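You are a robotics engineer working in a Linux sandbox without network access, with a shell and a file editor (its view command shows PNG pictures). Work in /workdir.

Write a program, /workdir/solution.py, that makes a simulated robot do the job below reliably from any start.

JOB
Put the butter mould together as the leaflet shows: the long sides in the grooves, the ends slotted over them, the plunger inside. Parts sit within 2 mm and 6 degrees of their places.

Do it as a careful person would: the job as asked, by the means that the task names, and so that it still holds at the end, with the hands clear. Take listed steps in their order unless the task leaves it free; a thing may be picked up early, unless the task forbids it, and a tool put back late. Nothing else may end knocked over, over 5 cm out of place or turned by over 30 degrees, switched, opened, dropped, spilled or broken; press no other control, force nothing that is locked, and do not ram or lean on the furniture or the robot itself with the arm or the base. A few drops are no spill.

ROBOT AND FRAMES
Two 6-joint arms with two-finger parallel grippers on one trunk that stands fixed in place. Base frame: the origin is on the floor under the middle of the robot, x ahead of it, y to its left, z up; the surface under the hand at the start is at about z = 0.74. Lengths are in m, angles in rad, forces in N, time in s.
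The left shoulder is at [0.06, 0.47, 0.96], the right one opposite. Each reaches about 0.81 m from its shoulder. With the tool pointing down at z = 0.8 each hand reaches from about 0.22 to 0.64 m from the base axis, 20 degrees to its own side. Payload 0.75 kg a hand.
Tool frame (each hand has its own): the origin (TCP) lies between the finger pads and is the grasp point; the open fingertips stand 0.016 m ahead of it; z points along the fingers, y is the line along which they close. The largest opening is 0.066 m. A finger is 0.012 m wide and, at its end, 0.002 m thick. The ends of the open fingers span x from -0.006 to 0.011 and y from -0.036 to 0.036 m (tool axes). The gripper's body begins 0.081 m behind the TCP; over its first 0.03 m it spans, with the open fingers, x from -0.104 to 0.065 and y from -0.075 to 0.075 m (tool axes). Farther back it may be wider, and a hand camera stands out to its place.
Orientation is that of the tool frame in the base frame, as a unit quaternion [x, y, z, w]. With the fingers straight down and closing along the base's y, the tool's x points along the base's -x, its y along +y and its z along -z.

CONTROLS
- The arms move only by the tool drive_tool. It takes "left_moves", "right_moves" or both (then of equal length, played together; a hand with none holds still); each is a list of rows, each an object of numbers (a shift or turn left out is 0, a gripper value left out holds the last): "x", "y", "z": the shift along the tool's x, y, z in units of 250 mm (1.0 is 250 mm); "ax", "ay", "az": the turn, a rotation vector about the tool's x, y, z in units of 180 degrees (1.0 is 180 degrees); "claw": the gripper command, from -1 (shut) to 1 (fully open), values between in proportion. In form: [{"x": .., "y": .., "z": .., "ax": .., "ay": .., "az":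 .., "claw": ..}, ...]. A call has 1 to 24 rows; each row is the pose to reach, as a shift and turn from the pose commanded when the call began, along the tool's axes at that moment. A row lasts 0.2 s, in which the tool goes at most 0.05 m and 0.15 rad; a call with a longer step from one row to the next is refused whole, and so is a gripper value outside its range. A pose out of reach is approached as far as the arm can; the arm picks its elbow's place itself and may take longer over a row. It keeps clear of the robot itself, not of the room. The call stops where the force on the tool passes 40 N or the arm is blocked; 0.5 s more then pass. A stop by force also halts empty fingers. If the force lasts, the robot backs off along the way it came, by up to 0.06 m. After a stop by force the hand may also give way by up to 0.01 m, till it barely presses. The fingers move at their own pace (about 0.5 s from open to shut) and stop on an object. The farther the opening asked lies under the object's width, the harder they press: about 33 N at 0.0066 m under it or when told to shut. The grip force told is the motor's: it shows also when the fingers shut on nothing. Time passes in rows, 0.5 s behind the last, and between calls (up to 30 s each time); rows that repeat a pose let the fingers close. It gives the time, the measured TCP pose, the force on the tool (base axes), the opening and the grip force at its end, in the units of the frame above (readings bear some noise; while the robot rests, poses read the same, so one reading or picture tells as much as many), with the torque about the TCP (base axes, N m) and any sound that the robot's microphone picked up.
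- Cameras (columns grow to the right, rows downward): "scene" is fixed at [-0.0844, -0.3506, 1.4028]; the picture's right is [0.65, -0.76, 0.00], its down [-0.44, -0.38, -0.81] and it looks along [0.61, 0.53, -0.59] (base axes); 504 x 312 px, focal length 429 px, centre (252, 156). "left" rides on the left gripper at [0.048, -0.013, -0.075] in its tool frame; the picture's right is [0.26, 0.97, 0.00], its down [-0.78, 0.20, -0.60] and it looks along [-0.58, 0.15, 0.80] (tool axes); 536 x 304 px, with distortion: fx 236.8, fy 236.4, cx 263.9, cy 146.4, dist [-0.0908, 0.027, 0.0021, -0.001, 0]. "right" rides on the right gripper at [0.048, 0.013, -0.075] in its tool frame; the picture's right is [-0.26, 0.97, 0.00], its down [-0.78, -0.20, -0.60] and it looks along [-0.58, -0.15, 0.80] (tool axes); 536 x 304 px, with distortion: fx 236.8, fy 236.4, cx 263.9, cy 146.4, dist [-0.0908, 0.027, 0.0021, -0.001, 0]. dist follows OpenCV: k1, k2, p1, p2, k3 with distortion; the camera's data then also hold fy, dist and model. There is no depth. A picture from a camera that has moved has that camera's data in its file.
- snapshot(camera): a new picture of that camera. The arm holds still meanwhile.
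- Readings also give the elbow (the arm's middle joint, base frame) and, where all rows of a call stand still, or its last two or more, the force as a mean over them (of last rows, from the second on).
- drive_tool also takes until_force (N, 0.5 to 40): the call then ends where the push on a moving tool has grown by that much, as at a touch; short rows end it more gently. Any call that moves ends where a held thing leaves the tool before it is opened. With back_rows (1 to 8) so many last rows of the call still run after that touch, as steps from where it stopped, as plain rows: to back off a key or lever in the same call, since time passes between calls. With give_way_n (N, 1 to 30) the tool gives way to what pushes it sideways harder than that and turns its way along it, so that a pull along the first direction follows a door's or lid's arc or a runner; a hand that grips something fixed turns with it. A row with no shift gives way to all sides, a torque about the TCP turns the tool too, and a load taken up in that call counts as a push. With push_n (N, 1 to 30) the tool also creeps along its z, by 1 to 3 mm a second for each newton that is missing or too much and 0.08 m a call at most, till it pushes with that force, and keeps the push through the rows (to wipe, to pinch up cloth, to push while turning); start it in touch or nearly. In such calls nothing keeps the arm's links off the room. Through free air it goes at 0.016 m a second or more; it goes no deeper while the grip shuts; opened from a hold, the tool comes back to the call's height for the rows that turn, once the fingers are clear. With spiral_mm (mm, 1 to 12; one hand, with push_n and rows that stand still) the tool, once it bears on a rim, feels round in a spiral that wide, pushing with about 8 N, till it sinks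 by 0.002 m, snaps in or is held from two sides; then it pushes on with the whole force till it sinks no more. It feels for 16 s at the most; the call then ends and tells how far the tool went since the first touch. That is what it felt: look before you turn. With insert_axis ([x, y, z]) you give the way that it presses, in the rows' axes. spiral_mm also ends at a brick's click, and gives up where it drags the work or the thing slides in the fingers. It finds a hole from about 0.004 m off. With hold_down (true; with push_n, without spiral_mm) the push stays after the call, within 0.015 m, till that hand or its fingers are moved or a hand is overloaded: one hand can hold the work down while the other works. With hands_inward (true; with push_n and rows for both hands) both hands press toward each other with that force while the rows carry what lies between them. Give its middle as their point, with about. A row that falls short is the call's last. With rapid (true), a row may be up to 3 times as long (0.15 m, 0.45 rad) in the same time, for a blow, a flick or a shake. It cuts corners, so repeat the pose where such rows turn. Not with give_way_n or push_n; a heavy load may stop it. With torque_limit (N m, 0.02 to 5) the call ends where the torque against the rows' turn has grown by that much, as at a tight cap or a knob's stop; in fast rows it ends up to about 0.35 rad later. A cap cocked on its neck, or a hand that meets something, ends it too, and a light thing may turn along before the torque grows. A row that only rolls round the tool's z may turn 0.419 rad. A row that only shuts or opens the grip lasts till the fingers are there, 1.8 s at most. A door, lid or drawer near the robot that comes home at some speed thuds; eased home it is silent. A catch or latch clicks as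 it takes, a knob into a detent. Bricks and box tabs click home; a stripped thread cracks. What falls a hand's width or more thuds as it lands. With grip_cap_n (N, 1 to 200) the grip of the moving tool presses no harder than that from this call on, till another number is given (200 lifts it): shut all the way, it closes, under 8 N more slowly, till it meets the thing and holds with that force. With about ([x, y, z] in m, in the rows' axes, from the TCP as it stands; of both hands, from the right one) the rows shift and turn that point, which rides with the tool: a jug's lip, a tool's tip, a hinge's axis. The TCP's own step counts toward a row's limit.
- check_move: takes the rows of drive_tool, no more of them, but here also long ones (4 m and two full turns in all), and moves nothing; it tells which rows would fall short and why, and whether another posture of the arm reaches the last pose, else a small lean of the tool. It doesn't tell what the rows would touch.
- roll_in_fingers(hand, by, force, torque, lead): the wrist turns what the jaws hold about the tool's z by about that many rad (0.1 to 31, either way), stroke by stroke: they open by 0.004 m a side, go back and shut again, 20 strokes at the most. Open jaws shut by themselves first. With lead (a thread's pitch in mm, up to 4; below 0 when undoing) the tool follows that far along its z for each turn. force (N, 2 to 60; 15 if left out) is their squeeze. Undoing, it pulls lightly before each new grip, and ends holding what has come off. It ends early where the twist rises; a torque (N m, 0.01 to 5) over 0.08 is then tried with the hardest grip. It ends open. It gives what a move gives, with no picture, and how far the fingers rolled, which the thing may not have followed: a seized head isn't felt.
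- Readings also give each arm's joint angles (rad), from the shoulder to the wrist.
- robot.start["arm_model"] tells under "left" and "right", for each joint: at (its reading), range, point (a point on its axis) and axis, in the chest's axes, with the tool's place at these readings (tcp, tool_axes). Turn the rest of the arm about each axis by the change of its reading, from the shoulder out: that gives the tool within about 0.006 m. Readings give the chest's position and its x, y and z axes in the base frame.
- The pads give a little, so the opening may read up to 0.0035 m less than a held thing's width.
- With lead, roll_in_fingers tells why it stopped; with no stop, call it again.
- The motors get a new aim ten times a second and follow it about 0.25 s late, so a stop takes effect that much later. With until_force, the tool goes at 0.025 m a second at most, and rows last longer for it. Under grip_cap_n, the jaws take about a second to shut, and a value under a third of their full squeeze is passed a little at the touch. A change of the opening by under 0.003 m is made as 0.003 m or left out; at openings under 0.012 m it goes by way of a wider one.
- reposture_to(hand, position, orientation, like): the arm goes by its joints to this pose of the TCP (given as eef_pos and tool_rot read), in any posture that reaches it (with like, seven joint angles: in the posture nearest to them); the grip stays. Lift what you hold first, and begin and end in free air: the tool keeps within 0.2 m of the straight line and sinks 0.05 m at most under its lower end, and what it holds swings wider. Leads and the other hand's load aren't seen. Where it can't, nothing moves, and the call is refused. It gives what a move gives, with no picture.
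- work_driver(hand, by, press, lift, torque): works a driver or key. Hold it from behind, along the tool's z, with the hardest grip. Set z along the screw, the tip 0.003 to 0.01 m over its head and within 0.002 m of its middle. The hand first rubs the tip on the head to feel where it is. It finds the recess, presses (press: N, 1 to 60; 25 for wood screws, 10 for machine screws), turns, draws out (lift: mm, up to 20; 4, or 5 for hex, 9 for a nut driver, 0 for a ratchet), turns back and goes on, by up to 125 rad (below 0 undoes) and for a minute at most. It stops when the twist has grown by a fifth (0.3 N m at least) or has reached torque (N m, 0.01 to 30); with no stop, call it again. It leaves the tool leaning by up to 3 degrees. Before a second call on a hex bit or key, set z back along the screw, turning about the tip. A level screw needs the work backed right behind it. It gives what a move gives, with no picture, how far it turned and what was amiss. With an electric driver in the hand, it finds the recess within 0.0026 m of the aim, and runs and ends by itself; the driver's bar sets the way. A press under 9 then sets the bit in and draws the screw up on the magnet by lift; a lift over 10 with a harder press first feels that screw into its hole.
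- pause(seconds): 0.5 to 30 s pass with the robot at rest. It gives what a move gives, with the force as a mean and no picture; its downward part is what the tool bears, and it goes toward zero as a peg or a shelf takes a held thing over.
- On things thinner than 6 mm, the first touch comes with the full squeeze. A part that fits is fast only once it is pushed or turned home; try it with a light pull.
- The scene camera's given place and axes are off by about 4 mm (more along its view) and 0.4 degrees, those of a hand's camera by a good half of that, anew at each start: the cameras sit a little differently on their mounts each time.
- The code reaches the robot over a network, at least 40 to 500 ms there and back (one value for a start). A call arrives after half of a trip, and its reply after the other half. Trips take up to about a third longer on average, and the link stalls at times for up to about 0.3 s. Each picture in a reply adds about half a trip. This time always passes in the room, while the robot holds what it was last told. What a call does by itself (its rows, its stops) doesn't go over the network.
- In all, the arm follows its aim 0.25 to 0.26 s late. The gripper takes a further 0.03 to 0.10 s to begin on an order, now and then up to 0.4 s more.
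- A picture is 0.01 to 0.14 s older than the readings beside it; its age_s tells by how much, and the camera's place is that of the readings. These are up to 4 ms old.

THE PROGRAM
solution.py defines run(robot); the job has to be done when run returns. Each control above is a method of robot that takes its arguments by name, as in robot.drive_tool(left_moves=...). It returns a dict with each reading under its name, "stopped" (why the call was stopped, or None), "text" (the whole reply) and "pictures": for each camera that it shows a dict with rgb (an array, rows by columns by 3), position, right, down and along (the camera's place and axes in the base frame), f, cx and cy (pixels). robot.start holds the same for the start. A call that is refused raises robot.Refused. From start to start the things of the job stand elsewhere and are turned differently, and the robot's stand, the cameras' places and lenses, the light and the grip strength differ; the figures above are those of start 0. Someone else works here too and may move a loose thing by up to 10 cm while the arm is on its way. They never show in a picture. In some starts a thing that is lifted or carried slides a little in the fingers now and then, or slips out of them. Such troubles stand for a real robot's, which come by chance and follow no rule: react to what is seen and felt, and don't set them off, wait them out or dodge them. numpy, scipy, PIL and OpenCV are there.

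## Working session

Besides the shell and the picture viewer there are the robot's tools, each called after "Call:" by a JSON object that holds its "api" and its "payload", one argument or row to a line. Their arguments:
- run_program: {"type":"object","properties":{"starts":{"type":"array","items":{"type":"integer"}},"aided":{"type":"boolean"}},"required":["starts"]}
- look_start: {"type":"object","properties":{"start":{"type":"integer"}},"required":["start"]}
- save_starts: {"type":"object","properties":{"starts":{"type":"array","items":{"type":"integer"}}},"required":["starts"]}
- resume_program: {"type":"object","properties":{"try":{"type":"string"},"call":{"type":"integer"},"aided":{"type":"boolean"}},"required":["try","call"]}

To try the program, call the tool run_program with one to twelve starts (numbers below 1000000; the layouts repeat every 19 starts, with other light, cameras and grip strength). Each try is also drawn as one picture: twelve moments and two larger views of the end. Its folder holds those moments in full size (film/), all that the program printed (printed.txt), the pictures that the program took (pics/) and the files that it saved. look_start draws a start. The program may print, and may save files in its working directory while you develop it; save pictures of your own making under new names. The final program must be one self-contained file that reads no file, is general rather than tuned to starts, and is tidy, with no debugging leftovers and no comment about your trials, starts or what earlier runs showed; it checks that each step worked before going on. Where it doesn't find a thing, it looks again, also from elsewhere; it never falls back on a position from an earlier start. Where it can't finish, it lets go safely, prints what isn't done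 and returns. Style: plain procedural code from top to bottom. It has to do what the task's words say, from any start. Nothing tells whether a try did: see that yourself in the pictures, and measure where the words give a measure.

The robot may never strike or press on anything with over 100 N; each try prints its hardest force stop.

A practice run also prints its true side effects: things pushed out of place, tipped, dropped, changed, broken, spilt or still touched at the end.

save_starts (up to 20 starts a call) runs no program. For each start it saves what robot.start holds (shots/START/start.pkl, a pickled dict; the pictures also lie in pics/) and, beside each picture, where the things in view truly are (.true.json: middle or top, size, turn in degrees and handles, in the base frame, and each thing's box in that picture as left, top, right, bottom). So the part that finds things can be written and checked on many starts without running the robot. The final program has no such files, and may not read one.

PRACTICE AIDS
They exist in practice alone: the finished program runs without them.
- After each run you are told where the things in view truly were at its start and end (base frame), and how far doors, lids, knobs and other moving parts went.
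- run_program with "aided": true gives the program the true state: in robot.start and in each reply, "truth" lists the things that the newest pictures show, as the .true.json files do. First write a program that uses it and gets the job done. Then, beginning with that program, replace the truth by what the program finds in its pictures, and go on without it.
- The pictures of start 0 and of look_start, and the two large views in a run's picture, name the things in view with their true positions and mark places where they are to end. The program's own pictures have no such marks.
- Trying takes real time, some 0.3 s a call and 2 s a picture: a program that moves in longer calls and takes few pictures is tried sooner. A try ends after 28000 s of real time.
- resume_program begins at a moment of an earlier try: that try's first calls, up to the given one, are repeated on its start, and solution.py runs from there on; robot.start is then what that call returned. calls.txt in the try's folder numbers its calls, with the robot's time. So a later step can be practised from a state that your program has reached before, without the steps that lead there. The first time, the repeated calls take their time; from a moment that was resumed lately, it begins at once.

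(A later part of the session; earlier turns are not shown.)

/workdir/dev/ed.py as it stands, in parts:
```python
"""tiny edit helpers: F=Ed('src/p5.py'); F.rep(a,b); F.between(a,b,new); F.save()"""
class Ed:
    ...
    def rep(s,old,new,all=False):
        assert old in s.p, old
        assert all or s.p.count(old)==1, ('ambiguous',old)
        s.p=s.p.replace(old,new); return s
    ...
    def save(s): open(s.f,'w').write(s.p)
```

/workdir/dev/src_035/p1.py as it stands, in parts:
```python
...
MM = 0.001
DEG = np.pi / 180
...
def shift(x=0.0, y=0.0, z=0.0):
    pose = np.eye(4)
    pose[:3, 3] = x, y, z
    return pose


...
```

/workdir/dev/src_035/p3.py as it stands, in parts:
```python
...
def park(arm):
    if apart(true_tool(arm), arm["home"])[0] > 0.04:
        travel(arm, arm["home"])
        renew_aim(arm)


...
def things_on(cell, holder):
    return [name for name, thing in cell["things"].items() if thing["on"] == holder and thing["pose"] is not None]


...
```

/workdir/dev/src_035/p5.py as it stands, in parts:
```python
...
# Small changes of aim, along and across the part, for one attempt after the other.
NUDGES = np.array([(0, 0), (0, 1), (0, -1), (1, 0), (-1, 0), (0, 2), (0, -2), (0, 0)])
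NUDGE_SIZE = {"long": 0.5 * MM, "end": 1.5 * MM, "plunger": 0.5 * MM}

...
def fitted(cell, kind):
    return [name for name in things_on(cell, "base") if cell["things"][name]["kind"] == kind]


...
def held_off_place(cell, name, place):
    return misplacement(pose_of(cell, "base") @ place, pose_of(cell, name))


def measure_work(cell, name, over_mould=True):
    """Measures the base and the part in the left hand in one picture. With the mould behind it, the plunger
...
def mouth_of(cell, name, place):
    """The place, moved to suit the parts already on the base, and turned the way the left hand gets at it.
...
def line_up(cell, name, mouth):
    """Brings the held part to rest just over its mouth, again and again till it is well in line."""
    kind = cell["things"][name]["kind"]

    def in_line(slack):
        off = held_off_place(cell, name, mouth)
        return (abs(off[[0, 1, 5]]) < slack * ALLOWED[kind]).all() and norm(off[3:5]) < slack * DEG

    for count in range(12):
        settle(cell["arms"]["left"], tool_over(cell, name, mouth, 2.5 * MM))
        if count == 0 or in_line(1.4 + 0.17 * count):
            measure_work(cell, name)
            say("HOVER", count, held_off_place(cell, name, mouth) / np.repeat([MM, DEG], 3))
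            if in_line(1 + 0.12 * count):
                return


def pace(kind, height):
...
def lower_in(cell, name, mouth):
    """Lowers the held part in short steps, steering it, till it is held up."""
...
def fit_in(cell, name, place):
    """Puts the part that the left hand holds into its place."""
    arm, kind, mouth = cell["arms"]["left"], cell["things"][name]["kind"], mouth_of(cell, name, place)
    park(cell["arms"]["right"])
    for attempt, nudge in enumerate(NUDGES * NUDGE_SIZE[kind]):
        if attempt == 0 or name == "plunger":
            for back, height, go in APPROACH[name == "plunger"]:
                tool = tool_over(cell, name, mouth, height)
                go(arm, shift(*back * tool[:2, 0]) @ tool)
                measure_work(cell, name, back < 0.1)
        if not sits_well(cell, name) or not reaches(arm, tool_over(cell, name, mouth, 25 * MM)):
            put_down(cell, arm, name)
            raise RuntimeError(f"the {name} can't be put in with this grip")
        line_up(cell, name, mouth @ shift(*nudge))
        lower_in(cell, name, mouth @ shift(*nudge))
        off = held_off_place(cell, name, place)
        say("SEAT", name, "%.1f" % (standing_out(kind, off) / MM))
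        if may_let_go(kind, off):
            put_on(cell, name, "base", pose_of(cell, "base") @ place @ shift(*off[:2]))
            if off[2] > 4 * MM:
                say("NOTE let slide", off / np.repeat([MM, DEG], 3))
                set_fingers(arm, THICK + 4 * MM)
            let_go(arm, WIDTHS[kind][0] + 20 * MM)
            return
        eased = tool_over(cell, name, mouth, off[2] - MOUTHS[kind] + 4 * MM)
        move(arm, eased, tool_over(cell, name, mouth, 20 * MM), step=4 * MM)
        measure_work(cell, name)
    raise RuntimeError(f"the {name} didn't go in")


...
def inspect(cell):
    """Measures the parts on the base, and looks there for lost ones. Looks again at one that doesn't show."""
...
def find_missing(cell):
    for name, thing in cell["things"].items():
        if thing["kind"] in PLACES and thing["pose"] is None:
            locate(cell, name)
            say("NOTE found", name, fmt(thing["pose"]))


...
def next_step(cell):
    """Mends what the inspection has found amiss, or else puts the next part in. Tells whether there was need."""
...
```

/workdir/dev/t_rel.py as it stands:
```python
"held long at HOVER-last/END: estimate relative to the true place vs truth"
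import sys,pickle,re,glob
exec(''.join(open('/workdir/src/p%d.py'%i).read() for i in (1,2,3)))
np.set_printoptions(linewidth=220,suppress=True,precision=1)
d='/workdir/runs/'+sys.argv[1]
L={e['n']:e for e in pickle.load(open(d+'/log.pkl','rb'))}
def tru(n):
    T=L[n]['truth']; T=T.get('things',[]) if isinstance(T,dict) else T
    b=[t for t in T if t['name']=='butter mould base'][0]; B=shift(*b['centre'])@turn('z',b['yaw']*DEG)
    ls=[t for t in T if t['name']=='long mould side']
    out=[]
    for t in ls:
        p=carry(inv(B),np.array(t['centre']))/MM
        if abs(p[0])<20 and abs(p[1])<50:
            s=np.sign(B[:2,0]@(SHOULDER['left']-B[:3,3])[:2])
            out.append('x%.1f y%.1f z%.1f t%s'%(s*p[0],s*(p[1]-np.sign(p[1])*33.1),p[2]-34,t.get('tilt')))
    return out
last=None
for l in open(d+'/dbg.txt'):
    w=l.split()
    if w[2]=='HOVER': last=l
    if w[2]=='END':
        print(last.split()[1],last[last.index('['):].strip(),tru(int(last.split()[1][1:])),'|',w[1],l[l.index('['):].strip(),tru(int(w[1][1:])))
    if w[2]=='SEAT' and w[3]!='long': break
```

```bash
cd /workdir; cat > /tmp/e1.py <<'EOF'
exec(open('/workdir/dev/ed.py').read())
e=Ed('src/p5.py')
e.rep('''    """Puts the part that the left hand holds into its place."""
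    arm, kind, mouth = cell["arms"]["left"], cell["things"][name]["kind"], mouth_of(cell, name, place)
    park(cell["arms"]["right"])
    for attempt, nudge in enumerate(NUDGES * NUDGE_SIZE[kind]):
''','''    """Puts the part that the left hand holds into its place. If it is held up, the next attempt is aimed a little
    aside; for a long side that has tipped into its groove, toward the end that went in."""
    arm, kind, mouth = cell["arms"]["left"], cell["things"][name]["kind"], mouth_of(cell, name, place)
    nudges = [shift(*nudge) for nudge in NUDGES * NUDGE_SIZE[kind]]
    park(cell["arms"]["right"])
    for attempt in range(len(NUDGES)):
''')
e.rep('''        line_up(cell, name, mouth @ shift(*nudge))
        lower_in(cell, name, mouth @ shift(*nudge))
        off = held_off_place(cell, name, place)
''','''        line_up(cell, name, mouth @ nudges[0])
        lower_in(cell, name, mouth @ nudges[0])
        off, pitch = held_off_place(cell, name, place), held_off_place(cell, name, mouth)[4]
''')
e.rep('''        measure_work(cell, name)
    raise RuntimeError(f"the {name} didn't go in")''','''        measure_work(cell, name)
        if kind == "long" and abs(pitch) > 1.2 * DEG:
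            mouth = mouth @ shift(np.sign(pitch) * MM)
        else:
            nudges.pop(0)
    raise RuntimeError(f"the {name} didn't go in")''')
e.save()
EOF
python /tmp/e1.py; grep -n "CHECKPOINT" runs/035_start43/dbg.txt | head; grep -n "CHECKPOINT" runs/035_start46/dbg.txt | head -5; sed -n 90,140p dev/dbg.py; cat dev/t_fin.py; cat dev/build.sh
```

```text
2:c7 p2 CHECKPOINT inspect
6:c19 p5 CHECKPOINT inspect
7:c19 p5 CHECKPOINT fetch long 1
8:c19 p5 CHECKPOINT take long 1
16:c30 p10 CHECKPOINT fit_in long 1
167:c150 p51 CHECKPOINT recover
169:c158 p52 CHECKPOINT fetch long 1
170:c158 p52 CHECKPOINT fit_in long 1
268:c237 p81 CHECKPOINT recover
270:c247 p82 CHECKPOINT inspect
2:c7 p2 CHECKPOINT inspect
6:c19 p5 CHECKPOINT inspect
7:c19 p5 CHECKPOINT fetch long 2
8:c19 p5 CHECKPOINT take long 2
15:c28 p9 CHECKPOINT fit_in long 2
def run(robot):
    global RNG
    RNG = np.random.default_rng([int(abs(v) * 1e4) for v in robot.start["left_eef_pos"]] + [globals().get("SEED", 0)])
    try: (resume_at(*RESUME) if "RESUME" in globals() else _run)(Spy(robot))
    finally:
        for h in ("left", "right"):
            if h in DBG: e = DBG[h]["errors"]; say(h, "offsets", e[OFFSET] / DEG, "mount", e[MOUNT] / np.repeat([MM, DEG], 3))
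        print("cpu %.0f s, pictures %d" % (time.process_time() - DBG["t0"], DBG["n"]))
        pickle.dump(DBG["log"], open("log.pkl", "wb"))
# checkpoints: runs/X/state.pkl = list of (calls, label, args, cell)
import copy
DBG["states"] = []
def checkpoint(cell, label, *args):
    c = copy.deepcopy({k: ({h: {a: b for a, b in arm.items() if a != "robot"} for h, arm in v.items()} if k == "arms" else v) for k, v in cell.items() if k != "robot"})
    args = tuple(a["hand"] if isinstance(a, dict) else a for a in args)
    DBG["states"].append((DBG["calls"], label, args, c)); say("CHECKPOINT", label, *[a for a in args if isinstance(a, str)])
    pickle.dump(DBG["states"], open("state.pkl", "wb"))
def restore(robot, rundir, call):
    _, label, args, cell = [s for s in pickle.load(open("/workdir/runs/%s/state.pkl" % rundir, "rb")) if s[0] == call][0]
    cell["robot"] = robot; DBG["calls"] = call
    for t in cell["things"].values():
        for k, v in dict(astray=False, last_seen=None, tries=0, pinches=0).items(): t.setdefault(k, v)
    for h, arm in cell["arms"].items(): arm["robot"] = robot; DBG[h] = arm; arm.setdefault("home", shift(*SHOULDER[h]) @ shift(0.27, 0, 0.04) @ HALF_TURN @ POINT_DOWN)
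    return cell, args
def resume_at(rundir, call, label=None):
    "replaces run: continue from a checkpoint"
    def run(robot):
        cell, args = restore(robot, rundir, call)
        if label == "recover": recover(cell)
        if label == "fit": persist(cell, lambda c: fit_in(c, *args), 1)
        done = persist(cell, globals().get("STEP", assemble), globals().get("RETRIES", 6)); print("done", done)
        persist(cell, withdraw, 2)
    return run
def _mark(name):
    old = globals()[name]
    def new(cell, *a): checkpoint(cell, name, *a); return old(cell, *a)
    globals()[name] = new
for _n in ("fetch", "fit_in", "recover", "inspect", "hand_over", "take"):
    if _n in globals(): _mark(_n)
"inspection error (est-TRUE) in the direction toward the shoulder / sideways"
import sys,pickle,re,glob
exec(''.join(open('/workdir/src/p%d.py'%i).read() for i in (1,2,3)))
np.set_printoptions(linewidth=220,suppress=True,precision=2)
R={}
for d in sorted(sum((glob.glob('/workdir/runs/%s_start*'%p) for p in sys.argv[1:]),[])):
    S=pickle.load(open(d+'/state.pkl','rb'));B=None;r={}
    for l in open(d+'/dbg.txt'):
        if 'CHECKPOINT inspect' in l: B=[s for s in S if s[0]==int(l.split()[0][1:]) and s[1]=='inspect'][0][3]['things']['base']['pose']
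        if 'INSPECT' in l and 'TRUE' in l:
            k=l.split()[3];e,t=[np.array([float(x) for x in m.split()])[:3] for m in re.findall(r'\[(.*?)\]',l)]
            F=B@(ACROSS if k=='end' else np.eye(4));w=F[:3,:3]@(e-t);u=(SHOULDER['left']-B[:3,3])[:2];u/=norm(u)
            r.setdefault(k,[]).append([w[:2]@u,u[0]*w[1]-u[1]*w[0],w[2]])
    print(d[-11:],' '.join('%s %s'%(k,np.mean(v,0)) for k,v in r.items()))
    for k,v in r.items(): R.setdefault(k,[]).append(np.mean(v,0))
for k,v in R.items(): print(k,'mean',np.mean(v,0),'sd',np.std(v,0))
#!/bin/sh
# build.sh [final | testfile]
cd /workdir
if [ "$1" = final ]; then cat src/p1.py src/p2.py src/p3.py src/p4.py src/p5.py > solution.py
else cat src/p1.py src/p2.py src/p3.py src/p4.py src/p5.py $1 dev/dbg.py > solution.py; fi
python -c "compile(open('solution.py').read(),'s','exec')" && wc -l solution.py
```

```bash
cd /workdir; cat > dev/r.py <<'EOF'

RESUME = ("035_start43", 30, None); RETRIES = 3
def STEP(cell):
    while len(fitted(cell, "long")) < 2:
        if not things_on(cell, "left"): inspect(cell)
        find_missing(cell); next_step(cell)
    inspect(cell)
EOF
dev/build.sh dev/r.py
```

```text
2006 solution.py
```

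Call:
{"api": "resume_program", "payload": {
  "try": "035_start43",
  "call": 30,
  "aided": true
}}

```text
start 43: the program ran to its end; ended at 242 s after 90 calls; force stops 0; side effects: none; picture: runs/036_start43/film.png
truly, at the start (base frame, m): butter mould base middle [0.536, 0.156, 0.751], turned -108.0 degrees; long mould side middle [0.557, 0.538, 0.778], turned 29.0 degrees; short mould end middle [0.603, -0.221, 0.774], turned -13.0 degrees; long mould side middle [0.584, 0.489, 0.778], turned 29.0 degrees; short mould end middle [0.591, -0.276, 0.774], turned -13.0 degrees; butter mould plunger middle [0.535, 0.386, 0.783], turned 3.0 degrees; burnt flame crown middle [0.51, -0.69, 0.747], turned -90.0 degrees
truly, at the end (base frame, m): butter mould base middle [0.504, 0.176, 0.751], turned -107.0 degrees; long mould side middle [0.472, 0.185, 0.785], turned -107.0 degrees; short mould end middle [0.603, -0.221, 0.774], turned -13.0 degrees; long mould side middle [0.536, 0.165, 0.785], turned -107.0 degrees; short mould end middle [0.591, -0.276, 0.774], turned -13.0 degrees; butter mould plunger middle [0.535, 0.386, 0.783], turned 3.0 degrees; draining block middle [0.571, 0.513, 0.75], turned -61.0 degrees
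done True
cpu 4 s, pictures 29
```

```bash
cd /workdir; python dev/t_rel.py 036_start43; grep -n "SEAT\|TROUBLE\|INSPECT" runs/036_start43/dbg.txt; sed -i 's/("035_start43", 30/("035_start46", 28/' dev/r.py; dev/build.sh dev/r.py
```

```text
p5 [ 0.73 -0.23  9.37  0.49 -0.18  0.12] ['x-2.3 y-0.2 z11.0 t1'] | p6 [ 0.05  0.08  1.6   0.42 -2.67  0.11] ['x-0.1 y-0.5 z3.0 t3']
p9 [ 0.11  0.1   9.41  0.01  0.11 -0.04] ['x-0.2 y-1.8 z11.0 t2'] | p10 [ 0.32 -0.73 -1.53  0.13  0.01 -0.2 ] ['x-0.5 y-0.8 z0.0 t1']
p21 [ 0.87 -0.2  10.72  0.3  -0.18  0.21] ['x-0.7 y0.1 z0.0 t0', 'x-1.5 y0.2 z11.0 t0'] | p22 [ 0.2   0.52  3.65  0.16 -2.59  0.19] ['x-0.7 y0.1 z0.0 t0', 'x0.1 y-1.4 z3.0 t2']
p26 [ 0.48  0.03  9.9   0.21 -0.16 -0.24] ['x-0.7 y0.1 z0.0 t0', 'x-0.2 y-0.4 z9.0 t0'] | p27 [ 0.73  0.2   0.56  0.21 -0.19 -0.24] ['x-0.7 y0.1 z0.0 t0', 'x-1.2 y-0.7 z0.0 t0']
23:c47 p6 SEAT long 1 5.1
39:c59 p10 SEAT long 1 -1.5
44:c67 p12 INSPECT long 1 [-0.33  0.42  0.21 -0.65 -0.11 -0.07] top 0.3 TRUE [-0.7  0.1  0. ] tilt 0
74:c95 p22 SEAT long 2 7.0
93:c110 p27 SEAT long 2 0.8
98:c118 p29 INSPECT long 1 [-0.38  0.1   0.52 -0.13  0.15 -0.01] top 0.7 TRUE [-0.7  0.1  0. ] tilt 0
100:c118 p29 INSPECT long 2 [-0.57 -0.22  0.64 -0.27  0.17  0.01] top 0.9 TRUE [-1.2 -0.7  0. ] tilt 0
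2006 solution.py
```

Call:
{"api": "resume_program", "payload": {
  "try": "035_start46",
  "call": 28,
  "aided": true
}}

```text
start 46: the program ran to its end; ended at 362 s after 162 calls; force stops 0; side effects: none; picture: runs/037_start46/film.png
truly, at the start (base frame, m): butter mould base middle [0.484, 0.12, 0.751], turned -153.0 degrees; long mould side middle [0.539, 0.702, 0.778], turned -17.0 degrees; short mould end middle [0.618, -0.075, 0.774], turned -2.0 degrees; long mould side middle [0.522, 0.648, 0.778], turned -17.0 degrees; short mould end middle [0.616, -0.131, 0.774], turned -2.0 degrees; butter mould plunger middle [0.458, 0.489, 0.783], turned 179.0 degrees; new flame crown middle [0.5, -0.33, 0.747], turned -90.0 degrees; draining block middle [0.617, -0.103, 0.75], turned -92.0 degrees
truly, at the end (base frame, m): butter mould base middle [0.464, 0.133, 0.751], turned -153.0 degrees; long mould side middle [0.478, 0.103, 0.785], turned 27.0 degrees; short mould end middle [0.618, -0.075, 0.774], turned -2.0 degrees; long mould side middle [0.448, 0.162, 0.785], turned 27.0 degrees; short mould end middle [0.616, -0.131, 0.774], turned -2.0 degrees; butter mould plunger middle [0.458, 0.489, 0.783], turned 179.0 degrees; knurled brass nut middle [0.46, -0.45, 0.746], turned -90.0 degrees; burnt flame crown middle [0.46, -0.54, 0.747], turned -90.0 degrees; new flame crown middle [0.5, -0.33, 0.747], turned -90.0 degrees; pan support middle [0.6, -0.46, 0.759], turned -90.0 degrees; enamel burner cap middle [0.64, -0.32, 0.744], turned -90.0 degrees
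done True
cpu 11 s, pictures 54
```

```bash
cd /workdir; python dev/t_rel.py 037_start46; grep -n "SEAT\|TROUBLE\|INSPECT" runs/037_start46/dbg.txt; sed -n 1,60p runs/037_start46/dbg.txt | cut -c1-200
```

```text
p6 [ 0.14 -0.12 10.58 -0.21 -0.16 -0.02] ['x1.5 y0.9 z11.0 t0'] | p7 [-0.19 -0.66  6.35 -0.33 -0.05  0.16] ['x1.5 y0.9 z7.0 t0']
p14 [ 0.77 -0.66  9.73  0.12 -0.13 -0.3 ] ['x0.7 y1.3 z10.0 t1'] | p15 [ 0.72  0.08  5.94  0.11 -0.24 -0.13] ['x1.1 y-0.0 z6.0 t1']
p21 [ 0.12  0.31  8.72 -0.01 -0.17 -0.2 ] ['x1.5 y0.9 z9.0 t1'] | p22 [ 0.98 -4.3   6.76 -0.55 -0.26 -0.11] ['x0.2 y4.9 z7.0 t0']
p27 [ 0.64  0.13  8.85  0.01  0.13 -0.21] ['x0.2 y0.5 z9.0 t1'] | p28 [-0.3  -0.44  6.4  -0.11  0.26  0.04] ['x0.7 y1.3 z7.0 t1']
p36 [ 0.47 -0.02  9.82 -0.16 -0.07 -0.13] ['x1.5 y0.9 z10.0 t0'] | p37 [ 0.71 -0.26  6.06 -0.28 -0.04  0.01] ['x1.5 y0.9 z7.0 t0']
p40 [ 0.41 -0.39 10.03 -0.09 -0.09  0.01] ['x1.1 y-0.0 z11.0 t1'] | p41 [ 0.6  -0.18 -0.37  0.06  0.01  0.03] ['x0.2 y0.5 z0.0 t1']
p51 [ 0.31 -0.2   7.89  0.12 -0.09 -0.04] ['x-0.6 y0.9 z7.0 t0', 'x0.2 y0.5 z0.0 t0'] | p52 [-0.08 -0.05  0.44  0.07 -0.05 -0.12] ['x0.3 y0.4 z0.0 t1', 'x1.1 y-0.0 z0.0 t0']
24:c48 p7 SEAT long 2 6.4
50:c71 p15 SEAT long 2 6.2
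73:c89 p22 SEAT long 2 7.1
93:c107 p28 SEAT long 2 6.7
122:c132 p37 SEAT long 2 6.1
138:c147 p41 SEAT long 2 -0.4
143:c156 p43 INSPECT long 2 [ 0.4   0.84  0.06 -0.79 -0.06 -0.13] top 0.1 TRUE [-0.2 -0.5  0. ] tilt 0
169:c179 p52 SEAT long 1 0.5
174:c188 p54 INSPECT long 1 [ 0.26  0.26  0.99 -0.54  0.33  0.25] top 1.4 TRUE [-1.1  0.   0. ] tilt 0
176:c188 p54 INSPECT long 2 [-0.09  0.02  0.36 -0.78  0.13  0.19] top 0.5 TRUE [-1.1  0.   0. ] tilt 0
c28 p0 CHECKPOINT fetch long 2
c28 p0 CHECKPOINT fit_in long 2
c30 p1 sight left base ok fits 1 m0.95 s177 z0.7 moved [-1.0 0.4 0.0 | 0.00 -0.00 0.39]
c30 p1 part long 2 SLID(0.57/74) e0.89 s96 moved [-1.9 -0.3 -1.2 | -0.43 3.10 -0.06] true-est [ 3.  4. -2.] tilt 4
c32 p2 sight left base ok fits 1 m0.95 s158 z0.9 moved [-0.1 -0.6 0.0 | 0.00 -0.00 0.18]
c32 p2 part long 2 ok e0.87 s84 moved [-0.0 0.0 -0.1 | -0.02 0.06 -0.00] true-est [3. 6. 1.] tilt 0
c34 p3 sight left base ok fits 1 m1.00 s145 z0.9 moved [-0.1 -0.5 0.0 | 0.00 0.00 0.12]
c34 p3 part long 2 ok e0.88 s80 moved [-0.1 0.1 -0.1 | 0.03 0.07 -0.05] true-est [2. 6. 0.] tilt 1
c34 p3 HOVER 0 [ 1.7  -0.73  8.81 -0.08 -0.37 -0.19]
c39 p4 sight left base ok fits 1 m1.00 s137 z0.6 moved [0.0 -0.1 0.0 | 0.00 0.00 -0.01]
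c39 p4 part long 2 ok e0.85 s79 moved [-0.0 0.1 -0.1 | 0.01 0.08 -0.05] true-est [2. 6. 0.] tilt 1
c39 p4 HOVER 4 [ 0.65 -0.9   9.88 -0.18  0.11 -0.05]
c41 p5 sight left base ok fits 1 m1.00 s139 z0.4 moved [0.0 -0.1 0.0 | 0.00 -0.00 -0.02]
c41 p5 part long 2 ok e0.87 s82 moved [-0.0 0.1 -0.1 | 0.01 0.08 -0.06] true-est [2. 6. 0.] tilt 1
c41 p5 HOVER 5 [ 1.67 -1.07 10.91 -0.08 -0.41 -0.11]
c44 p6 sight left base ok fits 1 m0.98 s140 z0.3 moved [0.0 -0.1 0.0 | 0.00 -0.00 -0.01]
c44 p6 part long 2 ok e0.87 s76 moved [-0.1 0.1 -0.1 | 0.00 0.08 -0.05] true-est [1. 6. 0.] tilt 0
c44 p6 HOVER 7 [ 0.14 -0.12 10.58 -0.21 -0.16 -0.02]
c45 p6 DOWN 6.6 [ 0.   -0.05  6.4  -0.31 -0.14  0.11] [0. 0.]
c46 p6 DOWN 2.6 [ 0.09 -0.09  6.29 -0.3  -0.14  0.11] [0. 0.]
c48 p7 sight left base ok fits 1 m1.00 s137 z0.2 moved [0.2 -0.1 0.0 | 0.00 0.00 -0.01]
c48 p7 part long 2 ok e0.89 s80 moved [-0.0 0.1 -0.1 | -0.02 0.07 -0.03] true-est [1. 6. 1.] tilt 0
c48 p7 END [-0.19 -0.66  6.35 -0.33 -0.05  0.16]
c48 p7 SEAT long 2 6.4
c50 p8 sight left base ok fits 1 m1.00 s169 z0.5 moved [-0.1 0.2 -0.0 | -0.00 -0.00 0.01]
c50 p8 part long 2 ok e0.88 s98 moved [-0.0 0.0 -0.1 | -0.04 0.06 0.01] true-est [ 2.  6. -0.] tilt 1
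c52 p9 sight left base ok fits 1 m0.99 s139 z0.5 moved [0.0 -0.2 0.0 | 0.00 0.00 0.01]
c52 p9 part long 2 ok e0.89 s79 moved [-0.0 0.2 -0.1 | 0.05 0.08 -0.03] true-est [2. 6. 1.] tilt 1
c52 p9 HOVER 0 [ 0.98 -0.51  9.47 -0.02 -0.1  -0.34]
c56 p10 sight left base ok fits 1 m0.98 s136 z0.3 moved [0.0 -0.1 0.0 | 0.00 0.00 -0.01]
c56 p10 part long 2 ok e0.88 s76 moved [-0.1 0.1 -0.1 | 0.00 0.08 -0.03] true-est [ 1.  7. -0.] tilt 1
c56 p10 HOVER 3 [ 1.   -0.83  9.03 -0.07 -0.21 -0.29]
c60 p11 sight left base ok fits 1 m0.98 s140 z0.4 moved [0.0 -0.1 0.0 | 0.00 -0.00 0.00]
c60 p11 part long 2 ok e0.88 s76 moved [-0.1 0.1 -0.1 | -0.02 0.08 -0.05] true-est [ 1.  6. -0.] tilt 1
c60 p11 HOVER 6 [ 0.32 -1.22 10.11 -0.1   0.   -0.29]
c63 p12 sight left base ok fits 1 m1.00 s138 z0.4 moved [-0.0 -0.0 0.0 | 0.00 -0.00 0.01]
c63 p12 part long 2 ok e0.86 s76 moved [-0.0 0.1 -0.1 | 0.02 0.07 -0.06] true-est [2. 6. 0.] tilt 1
c63 p12 HOVER 8 [ 1.21  0.03  8.6  -0.22 -0.03  0.22]
c65 p13 sight left base ok fits 1 m0.98 s139 z0.2 moved [-0.0 -0.0 0.0 | 0.00 -0.00 -0.00]
c65 p13 part long 2 ok e0.86 s78 moved [-0.0 0.1 -0.1 | -0.03 0.07 -0.05] true-est [1. 7. 0.] tilt 1
c65 p13 HOVER 9 [ 1.   -0.76 11.58 -0.05 -0.26  0.08]
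c67 p14 sight left base ok fits 1 m0.98 s136 z0.2 moved [0.0 0.0 -0.0 | 0.00 -0.00 -0.00]
c67 p14 part long 2 ok e0.88 s78 moved [-0.0 0.1 -0.1 | -0.01 0.08 -0.04] true-est [2. 6. 0.] tilt 1
c67 p14 HOVER 10 [ 0.77 -0.66  9.73  0.12 -0.13 -0.3 ]
c68 p14 DOWN 5.7 [ 0.03  0.01  6.69  0.09 -0.01 -0.1 ] [-0.39  0.33]
c69 p14 DOWN 1.7 [ 0.3  -0.25  6.26 -0.08 -0.2   0.01] [-0.39  0.33]
c71 p15 sight left base ok fits 1 m1.00 s139 z0.2 moved [-0.1 0.1 -0.0 | 0.00 0.00 -0.01]
c71 p15 part long 2 ok e0.85 s72 moved [-0.0 0.1 -0.1 | -0.01 0.04 0.05] true-est [1. 6. 0.] tilt 1
c71 p15 END [ 0.72  0.08  5.94  0.11 -0.24 -0.13]
c71 p15 SEAT long 2 6.2
c73 p16 sight left base ok fits 1 m0.99 s148 z0.2 moved [0.0 0.0 -0.0 | 0.00 0.00 -0.01]
c73 p16 part long 2 ok e0.86 s79 moved [-0.0 0.1 -0.0 | -0.03 0.04 0.04] true-est [ 1.  6. -0.] tilt 1
c75 p17 sight left base ok fits 1 m1.00 s138 z0.2 moved [-0.0 0.1 -0.0 | -0.00 -0.00 0.00]
c75 p17 part long 2 ok e0.89 s85 moved [-0.0 0.1 -0.0 | -0.03 0.05 0.03] true-est [1. 6. 0.] tilt 1
c75 p17 HOVER 0 [-1.43 -0.96  8.86 -0.03 -0.13 -0.02]
c77 p18 sight left base ok fits 1 m1.00 s138 z0.3 moved [0.0 -0.1 0.0 | 0.00 -0.00 -0.00]
c77 p18 part long 2 ok e0.88 s84 moved [-0.0 0.1 -0.1 | -0.03 0.06 0.02] true-est [2. 6. 1.] tilt 1
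c77 p18 HOVER 1 [ 0.37 -0.7   9.32 -0.26  0.1   0.06]
c80 p19 sight left base ok fits 1 m1.00 s137 z0.5 moved [-0.0 -0.0 0.0 | 0.00 0.00 0.00]
c80 p19 part long 2 ok e0.86 s85 moved [-0.0 0.1 -0.1 | -0.06 0.06 -0.01] true-est [2. 7. 0.] tilt 1
```

```bash
cd /workdir; for r in 031 035; do for d in runs/${r}_start*; do echo $d $(grep SEAT $d/dbg.txt | awk '{printf "%s:%s ", substr($4,1,1), $NF}'); done; done
```

```text
runs/031_start22 l:-1.1 l:2.5 e:0.2 e:34.3 e:30.0 e:-0.9 p:0.3
runs/031_start23 l:0.3 l:0.4 e:-1.4 e:1.1 p:0.7
runs/031_start25 l:6.1 l:-0.4 l:6.2 l:-0.2 e:-0.8 e:0.8 p:0.2
runs/031_start26 l:0.7 l:6.0 l:0.4 e:-0.9 e:0.1 p:0.6
runs/031_start27 l:6.0 l:-0.4 l:1.4 e:0.6 e:2.1 p:0.9
runs/031_start29 l:6.3 l:6.4 l:3.0 l:-0.3 e:2.3 e:0.1 p:1.1
runs/031_start30 l:6.5 l:-0.0 l:6.8 l:0.3 e:0.6 e:-0.3 p:0.9
runs/031_start31 l:-0.7 l:7.1 l:-0.4 e:1.1 e:27.7 e:-0.3 p:51.2 p:0.7
runs/031_start32 l:0.1 l:-0.3 e:25.4 e:24.3 e:12.7
runs/031_start34 l:-1.2 l:0.3 e:0.6 e:26.1 e:25.8 e:-1.2 p:1.4
runs/031_start36 l:-0.1 l:0.4 e:-0.8 e:0.6 p:0.6
runs/031_start37 l:0.1 l:0.5 e:1.5 e:0.7 p:1.4
runs/035_start38 l:6.3 l:7.0 l:6.0 l:5.2 l:-0.0 l:0.1 e:0.5 e:-0.6 p:0.4
runs/035_start39 l:0.8 l:-0.3 e:0.1 e:0.2 p:-2.1
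runs/035_start40 l:0.2 l:-0.3 e:0.8 e:-0.3 p:48.5 p:0.3
runs/035_start43 l:6.1 l:5.8 l:6.0 l:5.8 l:6.5 l:6.0 l:6.5 l:6.7 l:6.7 l:7.6 l:6.4 l:7.0 l:5.6 l:5.1 l:6.4 l:7.0 l:-2.1 l:6.6 l:6.4 l:7.0 l:7.7 l:1.2 e:21.9 e:1.3 p:0.6
runs/035_start45 l:0.2 l:-0.1 e:-0.2 e:-0.9 p:-0.1
runs/035_start46 l:6.9 l:5.8 l:6.8 l:6.3 l:6.8 l:6.7 l:7.2 l:7.0 l:0.4 l:-0.2 e:25.6 e:0.7 p:3.4
runs/035_start47 l:-1.4 l:-0.1 e:0.1 e:-0.0 p:-0.2
runs/035_start48 l:0.9 l:0.1 e:0.4 e:0.6 p:0.3
runs/035_start49 l:0.1 l:1.9 e:29.4 e:0.9 p:1.2
runs/035_start51 l:-0.5 l:0.5 e:27.6 e:0.0 p:2.1
runs/035_start52 l:0.4 l:-0.7 e:0.7 e:-0.3 p:0.5
runs/035_start54 l:0.6 l:1.4 e:0.7 e:0.1 p:-0.1
```

```bash
cd /workdir; cat > /tmp/e2.py <<'EOF'
exec(open('/workdir/dev/ed.py').read())
e=Ed('src/p5.py')
e.rep('''NUDGES = np.array([(0, 0), (0, 1), (0, -1), (1, 0), (-1, 0), (0, 2), (0, -2), (0, 0)])
NUDGE_SIZE = {"long": 0.5 * MM, "end": 1.5 * MM, "plunger": 0.5 * MM}''','''NUDGES = np.array([(0, 0), (0, 1), (1, 0), (-1, 0), (0, -1), (0, 2), (0, -2), (0, 0)])
NUDGE_SIZE = {"long": (1.5 * MM, 0.4 * MM), "end": 1.5 * MM, "plunger": 0.5 * MM}''')
e.save()
EOF
python /tmp/e2.py; cat src/p2.py
```

```text
# ---------------------------------------------------------------- pictures

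def camera_pose(picture):
    pose = shift(*picture["position"])
    pose[:3, :3] = Rotation.from_matrix(np.array([picture[k] for k in ("right", "down", "along")]).T).as_matrix()
    return pose


def make_view(picture):
    """The picture without distortion, with its colours sorted into table, wood and draining block."""
    rgb = np.asarray(picture["rgb"], np.float32)
    focal, centre = picture["f"], np.array([picture["cx"], picture["cy"]]) - 0.5
    valid = np.ones(rgb.shape[:2], np.float32)
    if "dist" in picture:
        pad = np.array([32, 16])
        old = np.array([[focal, 0, centre[0]], [0, picture["fy"], centre[1]], [0, 0, 1]])
        centre = centre + pad
        new = np.array([[focal, 0, centre[0]], [0, focal, centre[1]], [0, 0, 1]])
        size = (rgb.shape[1] + 2 * int(pad[0]), rgb.shape[0] + 2 * int(pad[1]))
        maps = cv2.initUndistortRectifyMap(old, np.array(picture["dist"], float), None, new, size, cv2.CV_32FC1)
        rgb = np.clip(cv2.remap(rgb, *maps, cv2.INTER_CUBIC, borderMode=cv2.BORDER_REPLICATE), 0, 255)
        valid = cv2.remap(valid, *maps, cv2.INTER_NEAREST)
    smooth = cv2.GaussianBlur(rgb, (0, 0), 0.8) + 4
    red, green, blue = smooth.transpose(2, 0, 1)
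    greenish = (green > 1.02 * red) & (green > 1.1 * blue) & (green > 50)
    table = np.median(smooth[greenish], axis=0) if greenish.sum() > 300 else np.array([112.0, 126.0, 98.0])
    level = np.log(smooth / table).astype(np.float32)
    light, warm, yellow = level.mean(2), level[..., 0] - level[..., 1], level[..., 1] - level[..., 2]
    block = (warm > 0.38) & (warm - 0.6 * yellow > 0.42) & (light < -0.25)
    soft = np.log((cv2.GaussianBlur(rgb, (0, 0), 0.6) + 20) / (table + 16))
    return {"focal": focal, "centre": centre, "valid": valid > 0, "light": light,
            "table": (abs(warm) < 0.11) & (yellow > -0.13) & (light > -1.0),
            "wood": (warm > 0.2) & (yellow > 0.03) & (light > -1.3) & ~block,
            "block": block,
            "linear": ((cv2.GaussianBlur(rgb, (0, 0), 0.5) / table) ** 2.2).astype(np.float32),
            "tones": np.dstack([soft.mean(2), 2.5 * (soft[..., 0] - soft[..., 1]),
                                soft[..., 1] - soft[..., 2]]).astype(np.float32)}


def project(view, points):
    return view["focal"] * points[..., :2] / np.maximum(points[..., 2:], 4 * MM) + view["centre"]


def rays_of(view, pixels):
    return np.c_[(pixels - view["centre"]) / view["focal"], np.ones(len(pixels))]


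def grow(mask, pixels):
    kernel = cv2.getStructuringElement(cv2.MORPH_ELLIPSE, (2 * pixels + 1,) * 2)
    return cv2.dilate(mask.astype(np.uint8), kernel) > 0


def fill_hull(canvas, pixels, value):
    hull = cv2.convexHull(np.round(np.clip(pixels, -4000, 4000) * 8).astype(np.int32))
    cv2.fillConvexPoly(canvas, hull, int(value), shift=3)


def draw_fingers(view, tool, opening, hulls=FINGER):
    """Where the fingers are in the picture; tool is in the camera's frame."""
    canvas = np.zeros(view["valid"].shape, np.uint8)
    for hull in hulls:
        for side in (1, -1):
            fill_hull(canvas, project(view, carry(tool, (hull + [0, opening / 2, 0]) * [1, side, 1])), 1)
    return canvas > 0


def hide_fingers(view, tool, opening, margin=4):
    plain = (view["wood"] & (view["light"] > -0.9)) | (view["table"] & (view["light"] > -0.5))
    fingers = grow(draw_fingers(view, tool, opening), margin) & ~plain
    view["valid"] = view["valid"] & ~grow(cv2.morphologyEx(fingers.astype(np.uint8), cv2.MORPH_OPEN, None), 1)


def find_camera_offset(view, mount, opening):
    """How far the camera sits off its given place, across its view, from where the fingertips show."""
    dark = cv2.GaussianBlur(np.clip((-0.75 - view["light"]) * 4, -1, 1), (0, 0), 0.7)
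    tips = np.arange(dark.shape[0])[:, None] < 0.62 * dark.shape[0]
    near = grow(draw_fingers(view, inv(mount), opening, FINGER[:1]), 25) & tips & view["valid"]

    def misfit(offset):
        mask = draw_fingers(view, inv(mount @ shift(*offset)), opening, FINGER[:2])
        rim = near & grow(~mask, 7)
        return 3 * (norm(offset) / MM) ** 2 + dark[rim & grow(mask, 7) & ~mask].sum() - dark[rim & mask].sum()

    best = np.zeros(2)
    for step, count in ((MM, 6), (0.25 * MM, 3)):
        best = min((best + step * (np.array(cell) - count) for cell in np.ndindex((2 * count + 1,) * 2)), key=misfit)
    return best


def draw_shape(view, shape, pose):
    """The shape's stuff in each pixel; pose is in the camera's frame."""
    canvas = np.zeros(view["valid"].shape, np.uint8)
    for i in np.argsort(shape["stuff"] != BLOCK, kind="stable"):
        points = carry(pose, corners(shape["boxes"][i]))
        if points[:, 2].min() > 10 * MM:
            fill_hull(canvas, project(view, points), shape["stuff"][i])
    return canvas


def knob_outline(view, pose):
    """The plunger as a shape whose only edge is its knob's outline in this view."""
    pixels = project(view, carry(pose, KNOB_POINTS)).astype(np.float32)
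    ring = KNOB_POINTS[cv2.convexHull(pixels, returnPoints=False)[:, 0]]
    tangents = np.roll(ring, -1, axis=0) - np.roll(ring, 1, axis=0)
    return {"points": ring, "tangents": tangents / norm(tangents, axis=1, keepdims=True),
            "boxes": SHAPES["plunger"]["boxes"][:1], "stuff": np.array([WOOD])}


def cast(rays, bodies):
    """Depth, stuff and face of what each ray of the camera meets first among the (shape, pose) bodies."""
    depth, stuff, face = np.full(len(rays), 9.0), np.full(len(rays), TABLE), np.zeros(len(rays), int)
    rows = np.arange(len(rays))
    for number, (shape, pose) in enumerate(bodies):
        way = rays @ pose[:3, :3]
        way[abs(way) < 1e-9] = 1e-9
        steps = (shape["boxes"] - inv(pose)[:3, 3])[:, :, None] / way
        enter, leave = np.minimum(steps[:, 0], steps[:, 1]), np.maximum(steps[:, 0], steps[:, 1]).min(2)
        reach = enter.max(2)
        reach[(reach > leave) | (reach < 0)] = 9.0
        first = reach.argmin(0)
        closer = reach[first, rows] < depth
        depth[closer] = reach[first, rows][closer]
        stuff[closer] = shape["stuff"][first][closer]
        face[closer] = 1 + 3 * number + enter[first, rows].argmax(1)[closer]
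    return depth, stuff, face


# ---------------------------------------------------------------- fitting a shape's edges

# How light, warmth and yellowness change across an edge from one stuff to another.
TONES = {TABLE: np.array([0, 0, 0]), WOOD: np.array([0, 1, 0.2]), BLOCK: np.array([-0.8, 1.1, 0]),
         GROOVE: np.array([-1.2, 0.7, -0.2])}


def edge_normals(view, points, tangents):
    along = project(view, points + 0.1 * MM * tangents) - project(view, points)
    length = norm(along, axis=1)
    return along[:, ::-1] * [1, -1] / (length[:, None] + 1e-12), length * 20


def visible_edges(view, shape, pose, others):
    """The edge points that show, the change of tone expected across each (0 if unknown) and their weights."""
    points = carry(pose, shape["points"])
    pixels = project(view, points)
    height, width = view["valid"].shape
    chosen = np.flatnonzero((points[:, 2] > 0.02) & (pixels > 1).all(1) & (pixels < [width - 2, height - 2]).all(1))
    column, row = np.round(pixels[chosen]).astype(int).T
    chosen = chosen[~grow(~view["valid"], 2)[row, column]]
    bodies = [(shape, pose)] + others
    chosen = chosen[cast(rays_of(view, pixels[chosen]), bodies)[0] > points[chosen, 2] - 0.7 * MM]
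    normals, spacing = edge_normals(view, points[chosen], shape["tangents"][chosen] @ pose[:3, :3].T)
    beside = [cast(rays_of(view, pixels[chosen] + step * normals), bodies) for step in (-3, -0.4, 0.4, 3)]
    stuff, face = np.array([hit[1] for hit in beside]), np.array([hit[2] for hit in beside])
    tones = np.array([TONES[k] for k in range(4)])
    change = tones[stuff[2]] - tones[stuff[1]]
    change /= norm(change, axis=1, keepdims=True) + 1e-9
    outline = stuff[1] != stuff[2]
    crowded = (stuff[0] != stuff[1]) | (stuff[2] != stuff[3])
    creased = (face[0] != face[1]) | (face[2] != face[3])
    weights = np.minimum(spacing / 3, 1) * np.where(outline, 1, 0.5)
    weights *= np.select([crowded | (creased & ~outline), creased], [0.15, 0.35], 1)
    weights *= np.where((stuff[1] == WOOD) | (stuff[2] == WOOD), 1, 0.4)
    return chosen, change, weights


def match_edges(view, pixels, normals, change, reach):
    """How far along its normal each edge point finds an edge in the picture, and how clear that edge is."""
    steps = np.arange(-reach - 3.5, reach + 3.6, 0.5)
    line = pixels[:, None] + steps[:, None] * normals[:, None]
    sideways = normals[:, None, ::-1] * [1, -1]

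    def profile(image):
        spots = [(line + k * sideways).astype(np.float32) for k in (-1, 0, 1)]
        return sum(cv2.remap(image, s[..., 0], s[..., 1], cv2.INTER_LINEAR, borderMode=cv2.BORDER_REPLICATE)
                   for s in spots) / 3

    tones = profile(view["tones"])
    slope = np.roll(tones, -2, 1) - np.roll(tones, 2, 1)
    signed = (slope * change[:, None]).sum(2)
    strength = np.where(change.any(1)[:, None], signed, norm(slope, axis=2))
    strength[profile((~view["valid"]).astype(np.float32)) > 0] = 0
    peaks = (strength >= np.roll(strength, 1, 1)) & (strength > np.roll(strength, -1, 1)) & (abs(steps) <= reach)
    merit = peaks * np.clip(strength, 0, 0.35) * np.exp(-0.5 * (steps / (0.7 * reach)) ** 2)
    rows, best = np.arange(len(pixels)), np.clip(merit.argmax(1), 7, len(steps) - 8)
    # The place itself comes from linear light, in which blur doesn't shift an edge.
    window = best[:, None] + np.arange(-4, 5)
    colours = profile(view["linear"])[rows[:, None], window]
    rise = np.maximum((np.diff(colours, axis=1) * (colours[:, -1:] - colours[:, :1])).sum(2), 0) + 1e-12
    offset = (rise * (steps[window[:, 1:]] - 0.25)).sum(1) / rise.sum(1)
    return offset, np.clip((strength[rows, best] - 0.04) / 0.1, 0, 1) * (merit.max(1) > 0)


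def fit_edges(view, shape, guess, spread, others, reaches=(10, 10, 7, 5, 4, 3, 2.5), start=None):
    """Fits the shape's pose in the camera's frame. spread is the guess's covariance, in the shape's own axes.
    In the result, "match" is the share of edges that agree; in "even" short edges count as much as long ones."""
    pose, prior = guess if start is None else start, inv(spread)
    for step, reach in enumerate(reaches):
        if step % 2 == 0:
            chosen, change, weights = visible_edges(view, shape, pose, others)
            if weights.sum() < 3:
                return {"pose": guess, "support": 0.0, "match": 0.0, "even": 0.0, "spread": spread}
        local = shape["points"][chosen]
        pixels = project(view, carry(pose, local))
        normals, _ = edge_normals(view, carry(pose, local), shape["tangents"][chosen] @ pose[:3, :3].T)
        offset, clear = match_edges(view, pixels, normals, change, reach)
        found = pixels + offset[:, None] * normals
        for _ in range(3):
            points = carry(pose, local)
            error = ((project(view, points) - found) * normals).sum(1)
            pull = np.c_[normals, -(normals * points[:, :2]).sum(1) / points[:, 2]] * view["focal"] / points[:, 2:]
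            pull = pull @ pose[:3, :3]
            jacobian = np.c_[pull, np.cross(local, pull)]
            trust = weights * clear / (1 + (error / (0.22 * reach)) ** 2)
            information = jacobian.T @ (jacobian * trust[:, None]) + prior
            gradient = jacobian.T @ (trust * error) + prior @ to_vector(inv(guess) @ pose)
            pose = pose @ from_vector(-np.linalg.solve(information, gradient))
    agrees = weights * (clear > 0.3) * (abs(error) < np.maximum(1, 0.45 * MM * view["focal"] / points[:, 2]))
    outline = weights * np.where(change.any(1), 1, 0.3)
    direction = abs(shape["tangents"][chosen]).argmax(1)
    even = outline / (np.bincount(direction, outline)[direction] + 5)
    return {"pose": pose, "support": agrees.sum(), "spread": inv(information),
            "match": np.average(agrees > 0, weights=outline), "even": np.average(agrees > 0, weights=even)}


# ---------------------------------------------------------------- finding a shape by its colours

def colour_evidence(view, others):
    """Per stuff, how much each pixel speaks for it. Known wood tells nothing; a known block counts as table."""
    drawn = np.array([draw_shape(view, shape, pose) for shape, pose in others] + [np.zeros_like(view["valid"])])
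    usable, backdrop = view["valid"] & np.isin(drawn, (TABLE, BLOCK)).all(0), (drawn == BLOCK).any(0)
    table, wood, block = (mask * usable.astype(np.float32) for mask in (
        view["table"] | (backdrop & ~view["wood"]), view["wood"], view["block"] & ~backdrop))
    pale = usable * (view["light"] > 0.1) * (1 - wood) * (1 - table)
    dark = usable * (view["light"] < -0.6) * (1 - table)
    return {TABLE: 0.6 * table - wood - block, WOOD: wood - table - pale - 0.4 * block,
            BLOCK: block + 0.3 * (dark - block) - table - pale - 0.4 * wood, GROOVE: dark - table - pale}


def slide_shape(view, evidence, shape, pose, reach):
    """Slides the shape's outline over the picture; gives the best score (1 at most) and its shift in pixels."""
    drawn = draw_shape(view, shape, pose)
    if not drawn.any():
        return -1.0, np.zeros(2)
    border = int(np.clip(7 * MM * view["focal"] / pose[2, 3], 2, 9))
    x, y, width, height = cv2.boundingRect(drawn)
    x, y = x - border, y - border
    width, height = width + 2 * border, height + 2 * border
    drawn = np.pad(drawn, border)[y + border:y + border + height, x + border:x + border + width]
    total, pad = 0, reach + border
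    for stuff, image in evidence.items():
        stencil = (grow(drawn, border) & (drawn == TABLE) if stuff == TABLE else drawn == stuff).astype(np.float32)
        if stencil.any():
            area = np.pad(image.astype(np.float32), pad)[y + border:, x + border:]
            total = total + cv2.matchTemplate(area[:height + 2 * reach, :width + 2 * reach], stencil, cv2.TM_CCORR)
    _, best, _, place = cv2.minMaxLoc(total)
    return best / (0.6 * grow(drawn, border).sum() + 0.4 * np.count_nonzero(drawn)), np.array(place) - reach


def drop_to_height(view, camera, pixels, height):
    rays = rays_of(view, np.atleast_2d(pixels)) @ camera[:3, :3].T
    return camera[:3, 3] + rays * ((height - camera[2, 3]) / np.minimum(rays[:, 2], -0.05))[:, None]


def search_near(view, camera, evidence, shape, seed, yaws, reach):
    """The best (score, pose) of the shape, resting like seed and turned by one of the yaws, near the seed."""
    middle, best = carry(seed, middle_of(shape)), (-1.0, seed)
    for yaw in yaws:
        pose = shift(*middle) @ turn("z", yaw) @ shift(*-middle) @ seed
        score, moved = slide_shape(view, evidence, shape, inv(camera) @ pose, reach)
        if score > best[0]:
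            pixel = project(view, carry(inv(camera), middle)) + moved
            best = (score, shift(*drop_to_height(view, camera, pixel, middle[2])[0] - middle) @ pose)
    return best


def search_table(view, camera, shape, others, rest=np.eye(4)):
    """Likely poses of the shape anywhere on the table, the best first. rest is how it lies there."""
    evidence = colour_evidence(view, others)
    things = (evidence[WOOD] > 0.5) | (evidence[BLOCK] > 0.5)
    things = cv2.morphologyEx(things.astype(np.uint8), cv2.MORPH_OPEN, np.ones((2, 2)))
    rows, columns = np.nonzero(things & grow(view["table"], 6))
    spots = drop_to_height(view, camera, np.c_[columns, rows], TABLE_Z + 0.02)[:, :2]
    spots = spots[(spots > [0.18, -0.6]).all(1) & (spots < [0.85, 0.9]).all(1)]
    seeds = []
    while len(spots) > 15 and len(seeds) < 24:
        sample = spots[::len(spots) // 200 + 1]
        near = norm(sample[:, None] - spots, axis=2) < 0.06
        seeds.append(spots[near[near.sum(1).argmax()]].mean(0))
        spots = spots[norm(spots - seeds[-1], axis=1) > 0.07]
    found = []
    for x, y in seeds:
        seed = on_table(x, y, 0) @ rest
        scale = view["focal"] / norm(seed[:3, 3] - camera[:3, 3])
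        found.append(search_near(view, camera, evidence, shape, seed, np.arange(0, 360, 15) * DEG,
                                 int(0.06 * scale) + 2) + (scale,))
    found = sorted(found, key=lambda item: -item[0])[:4]
    found = [search_near(view, camera, evidence, shape, pose, np.arange(-12, 13, 4) * DEG, int(0.015 * scale) + 2)
             for _, pose, scale in found]
    return sorted(found, key=lambda item: -item[0])
```

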